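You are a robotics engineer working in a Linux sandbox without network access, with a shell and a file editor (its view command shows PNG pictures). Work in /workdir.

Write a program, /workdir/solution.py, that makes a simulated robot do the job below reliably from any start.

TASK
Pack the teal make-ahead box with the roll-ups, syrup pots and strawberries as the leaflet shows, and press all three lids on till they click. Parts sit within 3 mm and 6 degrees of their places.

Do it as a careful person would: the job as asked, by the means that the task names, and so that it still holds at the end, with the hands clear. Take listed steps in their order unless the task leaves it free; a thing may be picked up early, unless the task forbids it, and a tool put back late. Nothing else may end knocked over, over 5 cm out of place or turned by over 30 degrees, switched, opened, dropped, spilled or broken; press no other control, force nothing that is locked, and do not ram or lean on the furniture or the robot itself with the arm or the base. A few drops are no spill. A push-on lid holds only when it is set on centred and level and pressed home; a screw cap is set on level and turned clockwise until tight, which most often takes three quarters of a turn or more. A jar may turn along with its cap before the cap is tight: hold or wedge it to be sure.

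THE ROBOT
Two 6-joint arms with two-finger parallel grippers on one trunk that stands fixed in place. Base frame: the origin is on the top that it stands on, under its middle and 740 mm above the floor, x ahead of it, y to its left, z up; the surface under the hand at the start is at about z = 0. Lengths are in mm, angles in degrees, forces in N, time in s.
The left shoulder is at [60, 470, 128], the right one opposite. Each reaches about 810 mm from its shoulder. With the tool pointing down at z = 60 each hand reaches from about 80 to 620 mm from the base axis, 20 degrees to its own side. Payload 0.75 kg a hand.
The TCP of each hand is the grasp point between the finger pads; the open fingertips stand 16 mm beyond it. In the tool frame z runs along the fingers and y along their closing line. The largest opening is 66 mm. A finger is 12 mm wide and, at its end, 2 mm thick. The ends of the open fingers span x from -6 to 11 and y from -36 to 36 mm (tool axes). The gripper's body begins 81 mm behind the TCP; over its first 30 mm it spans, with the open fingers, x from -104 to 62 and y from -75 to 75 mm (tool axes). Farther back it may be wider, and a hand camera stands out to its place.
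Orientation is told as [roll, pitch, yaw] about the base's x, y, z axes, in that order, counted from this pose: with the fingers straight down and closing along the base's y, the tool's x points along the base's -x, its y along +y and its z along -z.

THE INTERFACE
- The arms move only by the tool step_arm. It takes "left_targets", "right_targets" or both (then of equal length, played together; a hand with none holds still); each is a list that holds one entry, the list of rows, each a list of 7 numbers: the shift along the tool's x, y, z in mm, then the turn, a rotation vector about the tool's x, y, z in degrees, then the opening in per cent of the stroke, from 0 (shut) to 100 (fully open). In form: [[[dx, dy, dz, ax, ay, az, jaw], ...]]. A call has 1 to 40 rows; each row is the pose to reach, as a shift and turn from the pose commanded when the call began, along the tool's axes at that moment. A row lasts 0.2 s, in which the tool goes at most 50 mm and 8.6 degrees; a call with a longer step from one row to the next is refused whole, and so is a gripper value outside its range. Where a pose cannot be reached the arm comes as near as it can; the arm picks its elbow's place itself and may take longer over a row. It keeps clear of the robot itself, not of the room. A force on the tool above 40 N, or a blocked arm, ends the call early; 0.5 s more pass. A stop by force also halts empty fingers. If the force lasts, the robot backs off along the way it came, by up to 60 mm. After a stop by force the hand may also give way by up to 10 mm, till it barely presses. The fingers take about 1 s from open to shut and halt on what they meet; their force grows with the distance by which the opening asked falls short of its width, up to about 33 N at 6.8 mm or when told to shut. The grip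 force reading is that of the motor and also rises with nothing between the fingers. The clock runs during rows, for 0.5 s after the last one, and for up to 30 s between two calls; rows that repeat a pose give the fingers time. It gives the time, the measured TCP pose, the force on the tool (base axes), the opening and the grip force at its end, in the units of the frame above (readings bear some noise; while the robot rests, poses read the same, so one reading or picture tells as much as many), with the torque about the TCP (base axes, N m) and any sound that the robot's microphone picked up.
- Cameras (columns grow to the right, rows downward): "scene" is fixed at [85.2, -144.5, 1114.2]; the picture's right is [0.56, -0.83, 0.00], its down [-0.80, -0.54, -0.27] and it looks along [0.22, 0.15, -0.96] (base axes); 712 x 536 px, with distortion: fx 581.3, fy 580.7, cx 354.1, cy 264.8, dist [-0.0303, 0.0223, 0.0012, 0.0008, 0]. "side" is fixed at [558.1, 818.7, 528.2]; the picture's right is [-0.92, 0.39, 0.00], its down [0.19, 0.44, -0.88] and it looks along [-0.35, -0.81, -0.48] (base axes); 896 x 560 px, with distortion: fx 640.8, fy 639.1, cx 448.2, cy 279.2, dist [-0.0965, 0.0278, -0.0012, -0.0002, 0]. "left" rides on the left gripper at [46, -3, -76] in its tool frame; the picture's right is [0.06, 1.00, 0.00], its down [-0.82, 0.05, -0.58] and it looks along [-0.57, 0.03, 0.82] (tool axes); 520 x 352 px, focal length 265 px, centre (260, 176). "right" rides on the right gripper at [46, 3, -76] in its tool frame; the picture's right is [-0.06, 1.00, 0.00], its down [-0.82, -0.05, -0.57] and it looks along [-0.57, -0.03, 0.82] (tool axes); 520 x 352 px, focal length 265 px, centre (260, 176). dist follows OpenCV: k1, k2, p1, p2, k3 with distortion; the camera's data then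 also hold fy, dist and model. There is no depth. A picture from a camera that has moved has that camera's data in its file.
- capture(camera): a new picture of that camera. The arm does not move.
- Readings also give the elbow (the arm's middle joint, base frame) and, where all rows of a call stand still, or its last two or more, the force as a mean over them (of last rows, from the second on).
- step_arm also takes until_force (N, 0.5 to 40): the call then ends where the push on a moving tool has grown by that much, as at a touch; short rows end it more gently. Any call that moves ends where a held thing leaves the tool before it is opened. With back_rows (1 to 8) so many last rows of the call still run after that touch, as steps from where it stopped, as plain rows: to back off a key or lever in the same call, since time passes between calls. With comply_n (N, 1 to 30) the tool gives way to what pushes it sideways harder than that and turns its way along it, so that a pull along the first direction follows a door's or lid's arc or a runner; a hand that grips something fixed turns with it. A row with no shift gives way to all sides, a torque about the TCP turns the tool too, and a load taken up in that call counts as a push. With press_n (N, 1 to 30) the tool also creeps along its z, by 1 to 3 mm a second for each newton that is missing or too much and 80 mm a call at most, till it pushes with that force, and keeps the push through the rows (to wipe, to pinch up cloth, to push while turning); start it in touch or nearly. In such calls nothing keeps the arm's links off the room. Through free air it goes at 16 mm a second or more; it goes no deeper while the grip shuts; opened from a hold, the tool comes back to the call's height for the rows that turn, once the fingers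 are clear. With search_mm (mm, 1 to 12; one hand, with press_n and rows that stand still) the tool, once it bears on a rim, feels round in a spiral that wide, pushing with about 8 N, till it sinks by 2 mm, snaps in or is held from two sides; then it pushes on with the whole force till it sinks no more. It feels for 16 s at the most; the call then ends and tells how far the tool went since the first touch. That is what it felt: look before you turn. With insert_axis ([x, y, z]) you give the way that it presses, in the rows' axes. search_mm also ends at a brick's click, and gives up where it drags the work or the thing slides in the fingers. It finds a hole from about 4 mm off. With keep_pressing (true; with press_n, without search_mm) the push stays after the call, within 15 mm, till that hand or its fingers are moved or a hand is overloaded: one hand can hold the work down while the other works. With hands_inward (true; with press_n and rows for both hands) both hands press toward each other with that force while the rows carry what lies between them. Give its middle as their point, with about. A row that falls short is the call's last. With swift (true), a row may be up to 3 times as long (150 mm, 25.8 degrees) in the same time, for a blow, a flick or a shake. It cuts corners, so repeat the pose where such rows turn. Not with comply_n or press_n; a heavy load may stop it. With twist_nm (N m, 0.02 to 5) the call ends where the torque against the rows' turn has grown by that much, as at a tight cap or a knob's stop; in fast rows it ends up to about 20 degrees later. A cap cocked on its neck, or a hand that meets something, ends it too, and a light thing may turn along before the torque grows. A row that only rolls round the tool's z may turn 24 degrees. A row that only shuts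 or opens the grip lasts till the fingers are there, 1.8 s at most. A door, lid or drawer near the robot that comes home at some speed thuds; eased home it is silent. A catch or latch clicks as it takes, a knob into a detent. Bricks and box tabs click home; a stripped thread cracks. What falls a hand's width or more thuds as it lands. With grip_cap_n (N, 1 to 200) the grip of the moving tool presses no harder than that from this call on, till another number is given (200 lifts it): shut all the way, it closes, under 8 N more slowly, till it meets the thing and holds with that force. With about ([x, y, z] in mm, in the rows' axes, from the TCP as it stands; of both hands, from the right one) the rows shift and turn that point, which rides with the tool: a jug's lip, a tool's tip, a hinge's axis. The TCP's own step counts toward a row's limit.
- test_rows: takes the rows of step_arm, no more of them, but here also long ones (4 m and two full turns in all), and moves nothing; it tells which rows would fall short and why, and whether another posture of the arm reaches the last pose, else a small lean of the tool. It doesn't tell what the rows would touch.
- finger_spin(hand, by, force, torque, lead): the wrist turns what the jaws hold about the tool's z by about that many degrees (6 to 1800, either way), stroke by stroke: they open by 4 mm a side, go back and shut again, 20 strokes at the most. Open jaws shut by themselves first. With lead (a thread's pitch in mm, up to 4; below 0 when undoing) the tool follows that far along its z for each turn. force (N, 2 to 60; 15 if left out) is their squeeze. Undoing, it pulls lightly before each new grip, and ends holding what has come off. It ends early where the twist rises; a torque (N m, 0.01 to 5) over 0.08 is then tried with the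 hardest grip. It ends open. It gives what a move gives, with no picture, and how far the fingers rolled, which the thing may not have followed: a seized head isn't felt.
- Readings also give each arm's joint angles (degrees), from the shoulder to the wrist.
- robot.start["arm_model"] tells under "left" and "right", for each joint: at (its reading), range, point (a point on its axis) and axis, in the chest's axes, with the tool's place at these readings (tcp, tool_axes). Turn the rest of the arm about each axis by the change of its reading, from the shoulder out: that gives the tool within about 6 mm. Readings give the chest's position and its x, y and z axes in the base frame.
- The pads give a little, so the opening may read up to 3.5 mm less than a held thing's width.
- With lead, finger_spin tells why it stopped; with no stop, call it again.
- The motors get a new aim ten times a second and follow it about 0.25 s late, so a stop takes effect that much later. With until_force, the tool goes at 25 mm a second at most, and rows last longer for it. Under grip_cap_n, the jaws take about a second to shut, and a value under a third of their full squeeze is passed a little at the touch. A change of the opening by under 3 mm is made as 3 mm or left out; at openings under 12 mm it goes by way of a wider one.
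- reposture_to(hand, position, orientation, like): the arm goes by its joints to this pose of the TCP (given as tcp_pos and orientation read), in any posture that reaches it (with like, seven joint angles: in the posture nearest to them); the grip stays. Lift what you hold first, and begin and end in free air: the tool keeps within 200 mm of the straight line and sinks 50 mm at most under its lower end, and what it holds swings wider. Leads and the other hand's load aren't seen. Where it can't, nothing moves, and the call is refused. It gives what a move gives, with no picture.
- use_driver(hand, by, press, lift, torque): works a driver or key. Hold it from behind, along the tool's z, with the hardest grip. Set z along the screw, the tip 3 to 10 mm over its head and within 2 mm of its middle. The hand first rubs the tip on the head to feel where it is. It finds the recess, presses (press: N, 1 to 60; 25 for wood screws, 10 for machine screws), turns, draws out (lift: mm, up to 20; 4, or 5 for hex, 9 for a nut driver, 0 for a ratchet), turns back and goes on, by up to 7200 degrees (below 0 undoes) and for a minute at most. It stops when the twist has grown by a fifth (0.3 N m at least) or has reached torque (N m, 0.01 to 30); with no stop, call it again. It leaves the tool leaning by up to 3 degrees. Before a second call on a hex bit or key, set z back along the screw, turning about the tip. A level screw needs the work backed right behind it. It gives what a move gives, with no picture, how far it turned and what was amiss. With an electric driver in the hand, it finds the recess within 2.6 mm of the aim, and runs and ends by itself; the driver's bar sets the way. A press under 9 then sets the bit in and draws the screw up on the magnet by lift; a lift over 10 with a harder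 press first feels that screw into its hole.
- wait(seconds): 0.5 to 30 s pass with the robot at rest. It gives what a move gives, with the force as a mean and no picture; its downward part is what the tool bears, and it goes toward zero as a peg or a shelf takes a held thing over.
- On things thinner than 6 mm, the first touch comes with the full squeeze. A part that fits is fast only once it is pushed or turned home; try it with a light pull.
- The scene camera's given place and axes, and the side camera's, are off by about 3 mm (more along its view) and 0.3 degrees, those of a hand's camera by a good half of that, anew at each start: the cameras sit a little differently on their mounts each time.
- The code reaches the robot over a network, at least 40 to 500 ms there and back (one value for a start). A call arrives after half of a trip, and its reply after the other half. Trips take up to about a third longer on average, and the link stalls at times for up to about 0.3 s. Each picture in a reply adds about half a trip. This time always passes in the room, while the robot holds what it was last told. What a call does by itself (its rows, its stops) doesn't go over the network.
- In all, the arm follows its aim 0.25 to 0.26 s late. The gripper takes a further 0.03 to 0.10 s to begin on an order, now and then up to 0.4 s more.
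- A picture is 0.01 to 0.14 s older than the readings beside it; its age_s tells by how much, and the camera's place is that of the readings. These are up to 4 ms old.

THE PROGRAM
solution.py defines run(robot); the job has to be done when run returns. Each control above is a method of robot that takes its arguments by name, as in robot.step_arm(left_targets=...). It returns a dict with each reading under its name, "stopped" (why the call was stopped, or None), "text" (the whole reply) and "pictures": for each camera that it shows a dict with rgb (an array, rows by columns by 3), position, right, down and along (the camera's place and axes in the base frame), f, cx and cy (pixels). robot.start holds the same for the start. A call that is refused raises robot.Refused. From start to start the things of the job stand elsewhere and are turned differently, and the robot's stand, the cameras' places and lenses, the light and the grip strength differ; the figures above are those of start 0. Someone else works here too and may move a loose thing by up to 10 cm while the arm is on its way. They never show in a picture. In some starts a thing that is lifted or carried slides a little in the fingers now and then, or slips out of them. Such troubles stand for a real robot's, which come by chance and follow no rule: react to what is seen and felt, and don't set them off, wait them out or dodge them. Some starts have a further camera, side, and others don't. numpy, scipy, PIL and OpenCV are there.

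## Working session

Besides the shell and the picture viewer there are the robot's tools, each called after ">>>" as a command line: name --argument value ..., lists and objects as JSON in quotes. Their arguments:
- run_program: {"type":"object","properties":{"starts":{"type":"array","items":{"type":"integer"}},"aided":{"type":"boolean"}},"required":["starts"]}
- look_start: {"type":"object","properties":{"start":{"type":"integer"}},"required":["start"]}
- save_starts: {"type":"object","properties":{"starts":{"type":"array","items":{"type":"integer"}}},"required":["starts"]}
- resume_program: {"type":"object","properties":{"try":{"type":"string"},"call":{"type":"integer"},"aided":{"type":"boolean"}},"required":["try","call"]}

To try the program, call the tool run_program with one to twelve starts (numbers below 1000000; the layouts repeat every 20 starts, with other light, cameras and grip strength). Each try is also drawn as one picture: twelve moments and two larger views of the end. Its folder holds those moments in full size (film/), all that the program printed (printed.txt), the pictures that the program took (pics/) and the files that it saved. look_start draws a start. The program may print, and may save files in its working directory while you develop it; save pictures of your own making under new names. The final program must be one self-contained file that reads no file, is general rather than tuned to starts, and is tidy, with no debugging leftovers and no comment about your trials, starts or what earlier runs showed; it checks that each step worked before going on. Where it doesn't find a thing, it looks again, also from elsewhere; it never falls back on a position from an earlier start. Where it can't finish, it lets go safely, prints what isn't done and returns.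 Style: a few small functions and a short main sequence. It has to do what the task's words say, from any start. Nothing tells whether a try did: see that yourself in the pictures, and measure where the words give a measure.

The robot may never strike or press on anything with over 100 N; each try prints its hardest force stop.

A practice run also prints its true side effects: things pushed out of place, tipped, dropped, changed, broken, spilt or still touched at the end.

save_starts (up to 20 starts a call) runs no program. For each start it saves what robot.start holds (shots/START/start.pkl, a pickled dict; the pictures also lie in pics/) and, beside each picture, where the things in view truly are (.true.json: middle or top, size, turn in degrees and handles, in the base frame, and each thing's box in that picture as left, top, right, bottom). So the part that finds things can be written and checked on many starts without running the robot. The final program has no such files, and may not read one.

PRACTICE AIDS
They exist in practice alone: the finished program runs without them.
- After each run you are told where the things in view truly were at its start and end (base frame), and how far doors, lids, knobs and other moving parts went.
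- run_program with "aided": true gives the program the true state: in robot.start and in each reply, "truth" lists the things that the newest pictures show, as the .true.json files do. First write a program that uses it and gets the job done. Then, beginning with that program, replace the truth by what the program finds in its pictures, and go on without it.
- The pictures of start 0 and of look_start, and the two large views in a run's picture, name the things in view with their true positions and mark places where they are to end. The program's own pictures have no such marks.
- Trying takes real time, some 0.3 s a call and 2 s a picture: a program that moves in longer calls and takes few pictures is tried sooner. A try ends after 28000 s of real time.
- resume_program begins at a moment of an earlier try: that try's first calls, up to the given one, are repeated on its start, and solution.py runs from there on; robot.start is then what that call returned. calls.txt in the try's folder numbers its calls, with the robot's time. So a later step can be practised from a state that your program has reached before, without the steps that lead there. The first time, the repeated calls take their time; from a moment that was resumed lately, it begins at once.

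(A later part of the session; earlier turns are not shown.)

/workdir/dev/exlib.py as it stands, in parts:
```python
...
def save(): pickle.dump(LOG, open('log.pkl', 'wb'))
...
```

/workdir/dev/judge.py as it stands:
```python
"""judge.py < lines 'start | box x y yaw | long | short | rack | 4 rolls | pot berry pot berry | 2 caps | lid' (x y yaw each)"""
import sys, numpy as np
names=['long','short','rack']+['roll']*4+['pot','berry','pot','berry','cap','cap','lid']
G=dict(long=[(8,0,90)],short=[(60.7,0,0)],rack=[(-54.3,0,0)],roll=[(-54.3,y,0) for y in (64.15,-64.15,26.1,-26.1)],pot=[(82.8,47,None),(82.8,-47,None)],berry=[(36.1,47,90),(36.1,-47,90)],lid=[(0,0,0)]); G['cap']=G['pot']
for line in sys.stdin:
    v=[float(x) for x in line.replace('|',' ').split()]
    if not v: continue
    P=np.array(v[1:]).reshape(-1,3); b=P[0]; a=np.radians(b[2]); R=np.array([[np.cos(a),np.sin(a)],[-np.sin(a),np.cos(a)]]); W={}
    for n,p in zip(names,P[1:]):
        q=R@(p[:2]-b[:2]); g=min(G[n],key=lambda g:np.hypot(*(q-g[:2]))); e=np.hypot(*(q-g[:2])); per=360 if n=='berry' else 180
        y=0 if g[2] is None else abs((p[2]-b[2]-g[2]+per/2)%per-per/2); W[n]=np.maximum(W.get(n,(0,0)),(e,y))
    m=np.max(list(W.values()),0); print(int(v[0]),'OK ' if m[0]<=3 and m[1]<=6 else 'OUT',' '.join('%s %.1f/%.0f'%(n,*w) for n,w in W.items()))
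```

```bash
cd /workdir; cat > w/j069.txt <<'E'
256 192 73 -90 192 65 180 192 13 -90 193 127 -90 218 128 -90 168 127 -90 257 127 -90 128 128 -90 146 -9 0 145 37 0 239 -9 0 238 37 1 146 -9 0 239 -9 0 192 73 -90
257 194 5 -90 194 -3 0 194 -56 -90 194 60 -90 220 60 90 170 59 -90 257 59 -90 129 60 -90 147 -77 0 148 -30 2 241 -78 0 240 -31 0 241 -78 0 147 -77 0 195 5 -90
258 199 72 -90 199 65 0 199 13 -90 198 125 -90 225 126 -90 171 126 -90 261 126 -90 133 127 -90 152 -10 0 152 36 -1 245 -11 0 245 36 0 245 -10 0 152 -10 0 199 72 -90
259 191 5 -91 191 -3 -1 190 -55 -91 192 59 -91 218 58 89 165 58 -91 256 58 -91 127 60 -91 143 -77 0 144 -32 1 237 -78 0 237 -32 -1 237 -78 0 143 -77 0 191 5 -91
260 187 3 -90 187 -6 0 187 -58 -90 187 57 90 214 57 90 160 57 -90 252 57 -90 122 58 -90 141 -79 0 141 -33 1 234 -80 0 234 -34 5 234 -80 0 141 -79 0 187 3 -90
261 195 7 -90 194 -1 180 194 -53 -90 195 61 -90 220 61 -90 168 61 -90 260 60 -90 130 61 -90 148 -75 0 149 -30 3 241 -77 0 241 -29 0 241 -77 0 148 -75 0 195 7 -90
267 200 74 -90 201 66 180 200 14 -90 200 129 -90 225 129 -90 173 129 -91 265 129 -90 135 130 -90 153 -8 0 153 38 1 248 -8 0 247 38 1 247 -8 0 153 -8 0 200 74 -90
269 196 74 -90 195 66 180 196 13 -90 196 128 -90 221 129 -90 169 128 -90 261 128 -90 131 129 -90 149 -8 0 150 39 0 243 -9 0 243 37 0 244 -9 0 149 -8 0 196 74 -90
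271 196 8 -90 196 1 0 196 -53 -90 196 62 -90 221 62 -90 169 63 -90 260 61 -90 131 63 -90 149 -74 0 149 -28 -2 244 -74 0 244 -27 -2 244 -74 0 149 -74 0 196 8 -90
272 194 6 -91 194 -2 -1 194 -54 -91 196 58 -91 223 58 89 169 59 -91 259 58 -92 131 61 -91 146 -76 0 146 -31 0 241 -77 0 239 -32 2 241 -77 0 146 -76 0 194 6 -91
275 192 1 -90 192 -6 180 191 -59 -90 192 56 -90 219 56 90 165 56 -90 257 55 -90 128 56 -90 145 -81 0 145 -35 -2 238 -81 0 239 -34 -1 238 -81 0 145 -81 0 192 1 -90
E
python3 dev/judge.py < w/j069.txt; ls runs/069_start254/pics | wc -l;  ls runs/069_start254/pics | grep png | sed -n '175,290p' | tr '\n' ' '
```

```text
256 OK  long 0.0/0 short 0.7/0 rack 1.0/0 roll 2.1/0 pot 1.3/0 berry 1.0/1 cap 1.3/0 lid 0.0/0
257 OK  long 0.0/0 short 0.3/0 rack 0.7/0 roll 2.1/0 pot 0.8/0 berry 1.5/2 cap 0.8/0 lid 1.0/0
258 OK  long 1.0/0 short 1.7/0 rack 1.6/0 roll 2.2/0 pot 1.0/0 berry 1.0/1 cap 1.3/0 lid 0.0/0
259 OK  long 0.1/0 short 0.7/0 rack 0.3/0 roll 1.9/0 pot 0.8/0 berry 1.8/2 cap 0.8/0 lid 0.0/0
260 OK  long 1.0/0 short 0.3/0 rack 0.3/0 roll 1.1/0 pot 1.3/0 berry 1.0/5 cap 1.3/0 lid 0.0/0
261 OK  long 1.0/0 short 1.2/0 rack 0.3/0 roll 1.6/0 pot 1.6/0 berry 1.3/3 cap 1.6/0 lid 0.0/0
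267 OK  long 1.0/0 short 0.7/0 rack 0.7/0 roll 1.9/1 pot 1.3/0 berry 0.1/1 cap 0.8/0 lid 0.0/0
269 OK  long 1.0/0 short 0.3/0 rack 0.3/0 roll 1.3/0 pot 0.8/0 berry 1.5/0 cap 1.0/0 lid 0.0/0
271 OK  long 1.0/0 short 0.3/0 rack 0.3/0 roll 1.3/0 pot 1.3/0 berry 1.5/2 cap 1.3/0 lid 0.0/0
272 OK  long 0.1/0 short 1.3/0 rack 2.5/0 roll 2.7/1 pot 1.6/0 berry 1.8/3 cap 1.6/0 lid 0.0/0
275 OK  long 1.0/0 short 1.2/0 rack 0.7/0 roll 1.1/0 pot 1.3/0 berry 1.1/2 cap 1.3/0 lid 0.0/0
544
494_right.png 496_right.png 500_right.png 504_right.png 507_right.png 508_left.png 511_right.png 512_left.png 515_right.png 516_left.png 523_right.png 525_right.png 526_left.png 529_right.png 531_right.png 534_right.png 538_right.png 541_right.png 542_left.png 545_right.png 546_left.png 550_right.png 551_left.png 557_right.png 559_right.png 560_left.png 571_left.png 573_left.png 574_right.png 577_left.png 579_left.png 582_left.png 586_left.png 590_left.png 593_right.png 596_right.png 598_right.png 601_left.png 603_left.png 604_right.png 607_right.png 609_right.png 613_left.png 615_left.png 616_right.png 619_left.png 623_left.png 625_left.png 626_right.png 629_left.png 633_left.png 640_left.png 642_left.png 644_left.png 646_left.png 648_left.png 650_left.png 653_left.png 655_left.png 657_left.png 660_left.png 663_left.png 665_left.png 667_left.png 669_left.png 672_left.png 676_left.png 679_left.png 680_right.png 686_left.png 690_left.png 692_left.png 695_left.png 703_left.png 705_left.png 707_left.png 709_left.png 712_left.png 716_left.png 720_left.png 721_right.png 727_left.png 730_left.png 732_left.png 735_left.png 739_left.png 742_left.png 743_right.png 750_left.png 753_left.png 755_left.png 757_left.png 759_left.png 761_left.png 764_left.png 766_left.png 768_left.png 770_left.png 
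```

View /workdir/runs/069_start254/film.png

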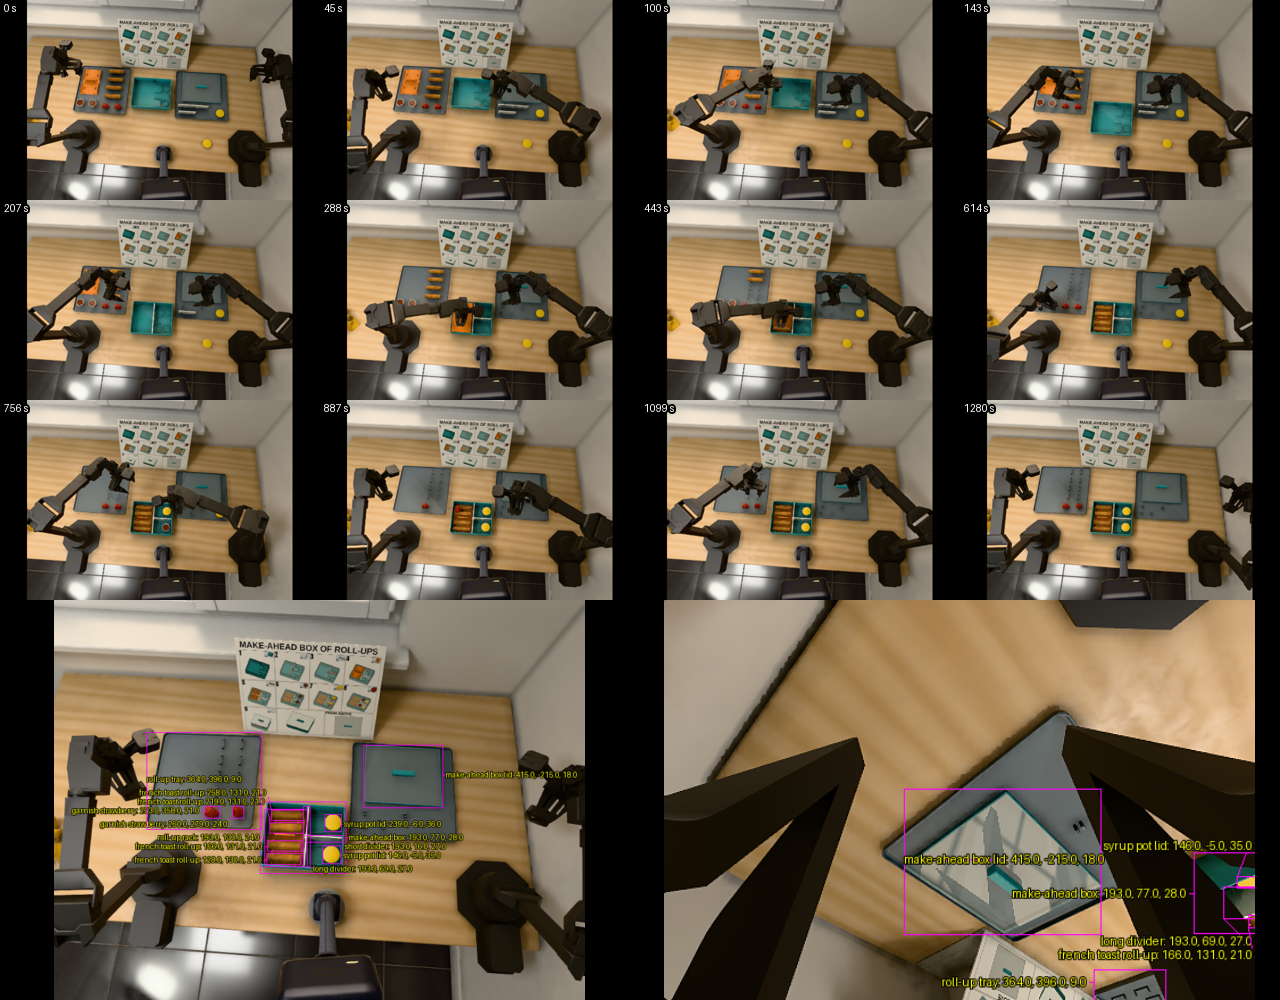

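```bash
cd /workdir; python3 - <<'E'
from PIL import Image, ImageDraw
ns=['579_left','586_left','590_left','598_right','603_left','619_left','625_left','633_left','644_left','676_left','712_left','770_left']
S=Image.new('RGB',(4*390,3*264))
for i,n in enumerate(ns):
    im=Image.open(f'runs/069_start254/pics/{n}.png').convert('RGB').resize((390,264)); ImageDraw.Draw(im).text((4,4),n,fill=(255,255,0)); S.paste(im,(i%4*390,i//4*264))
S.save('w/s254.png')
E
cmp solution.py runs/069_start275/solution.py && echo "shipped file = validated file"
```

```text
shipped file = validated file
```

View /workdir/w/s254.png

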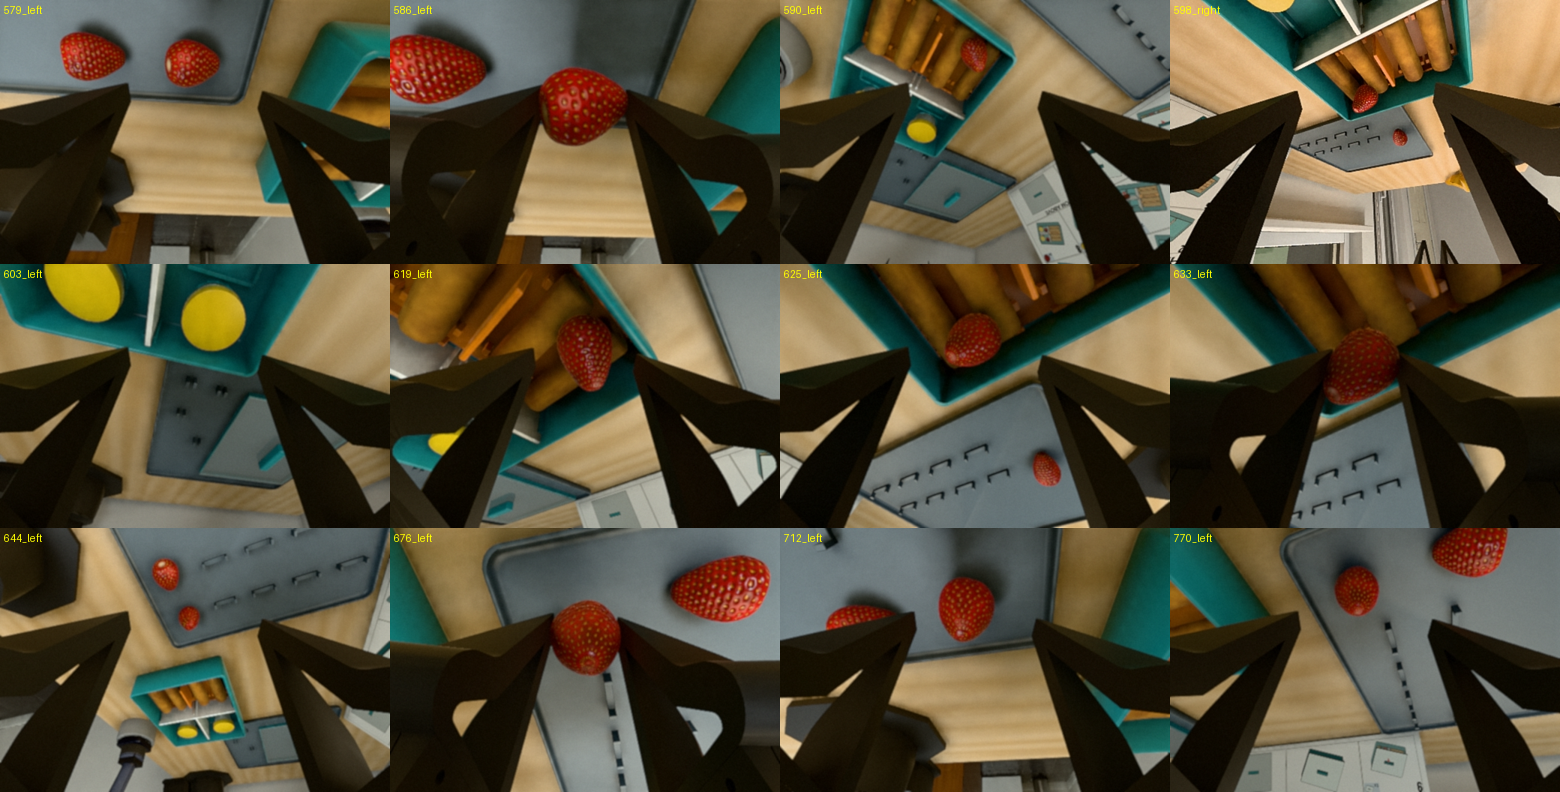

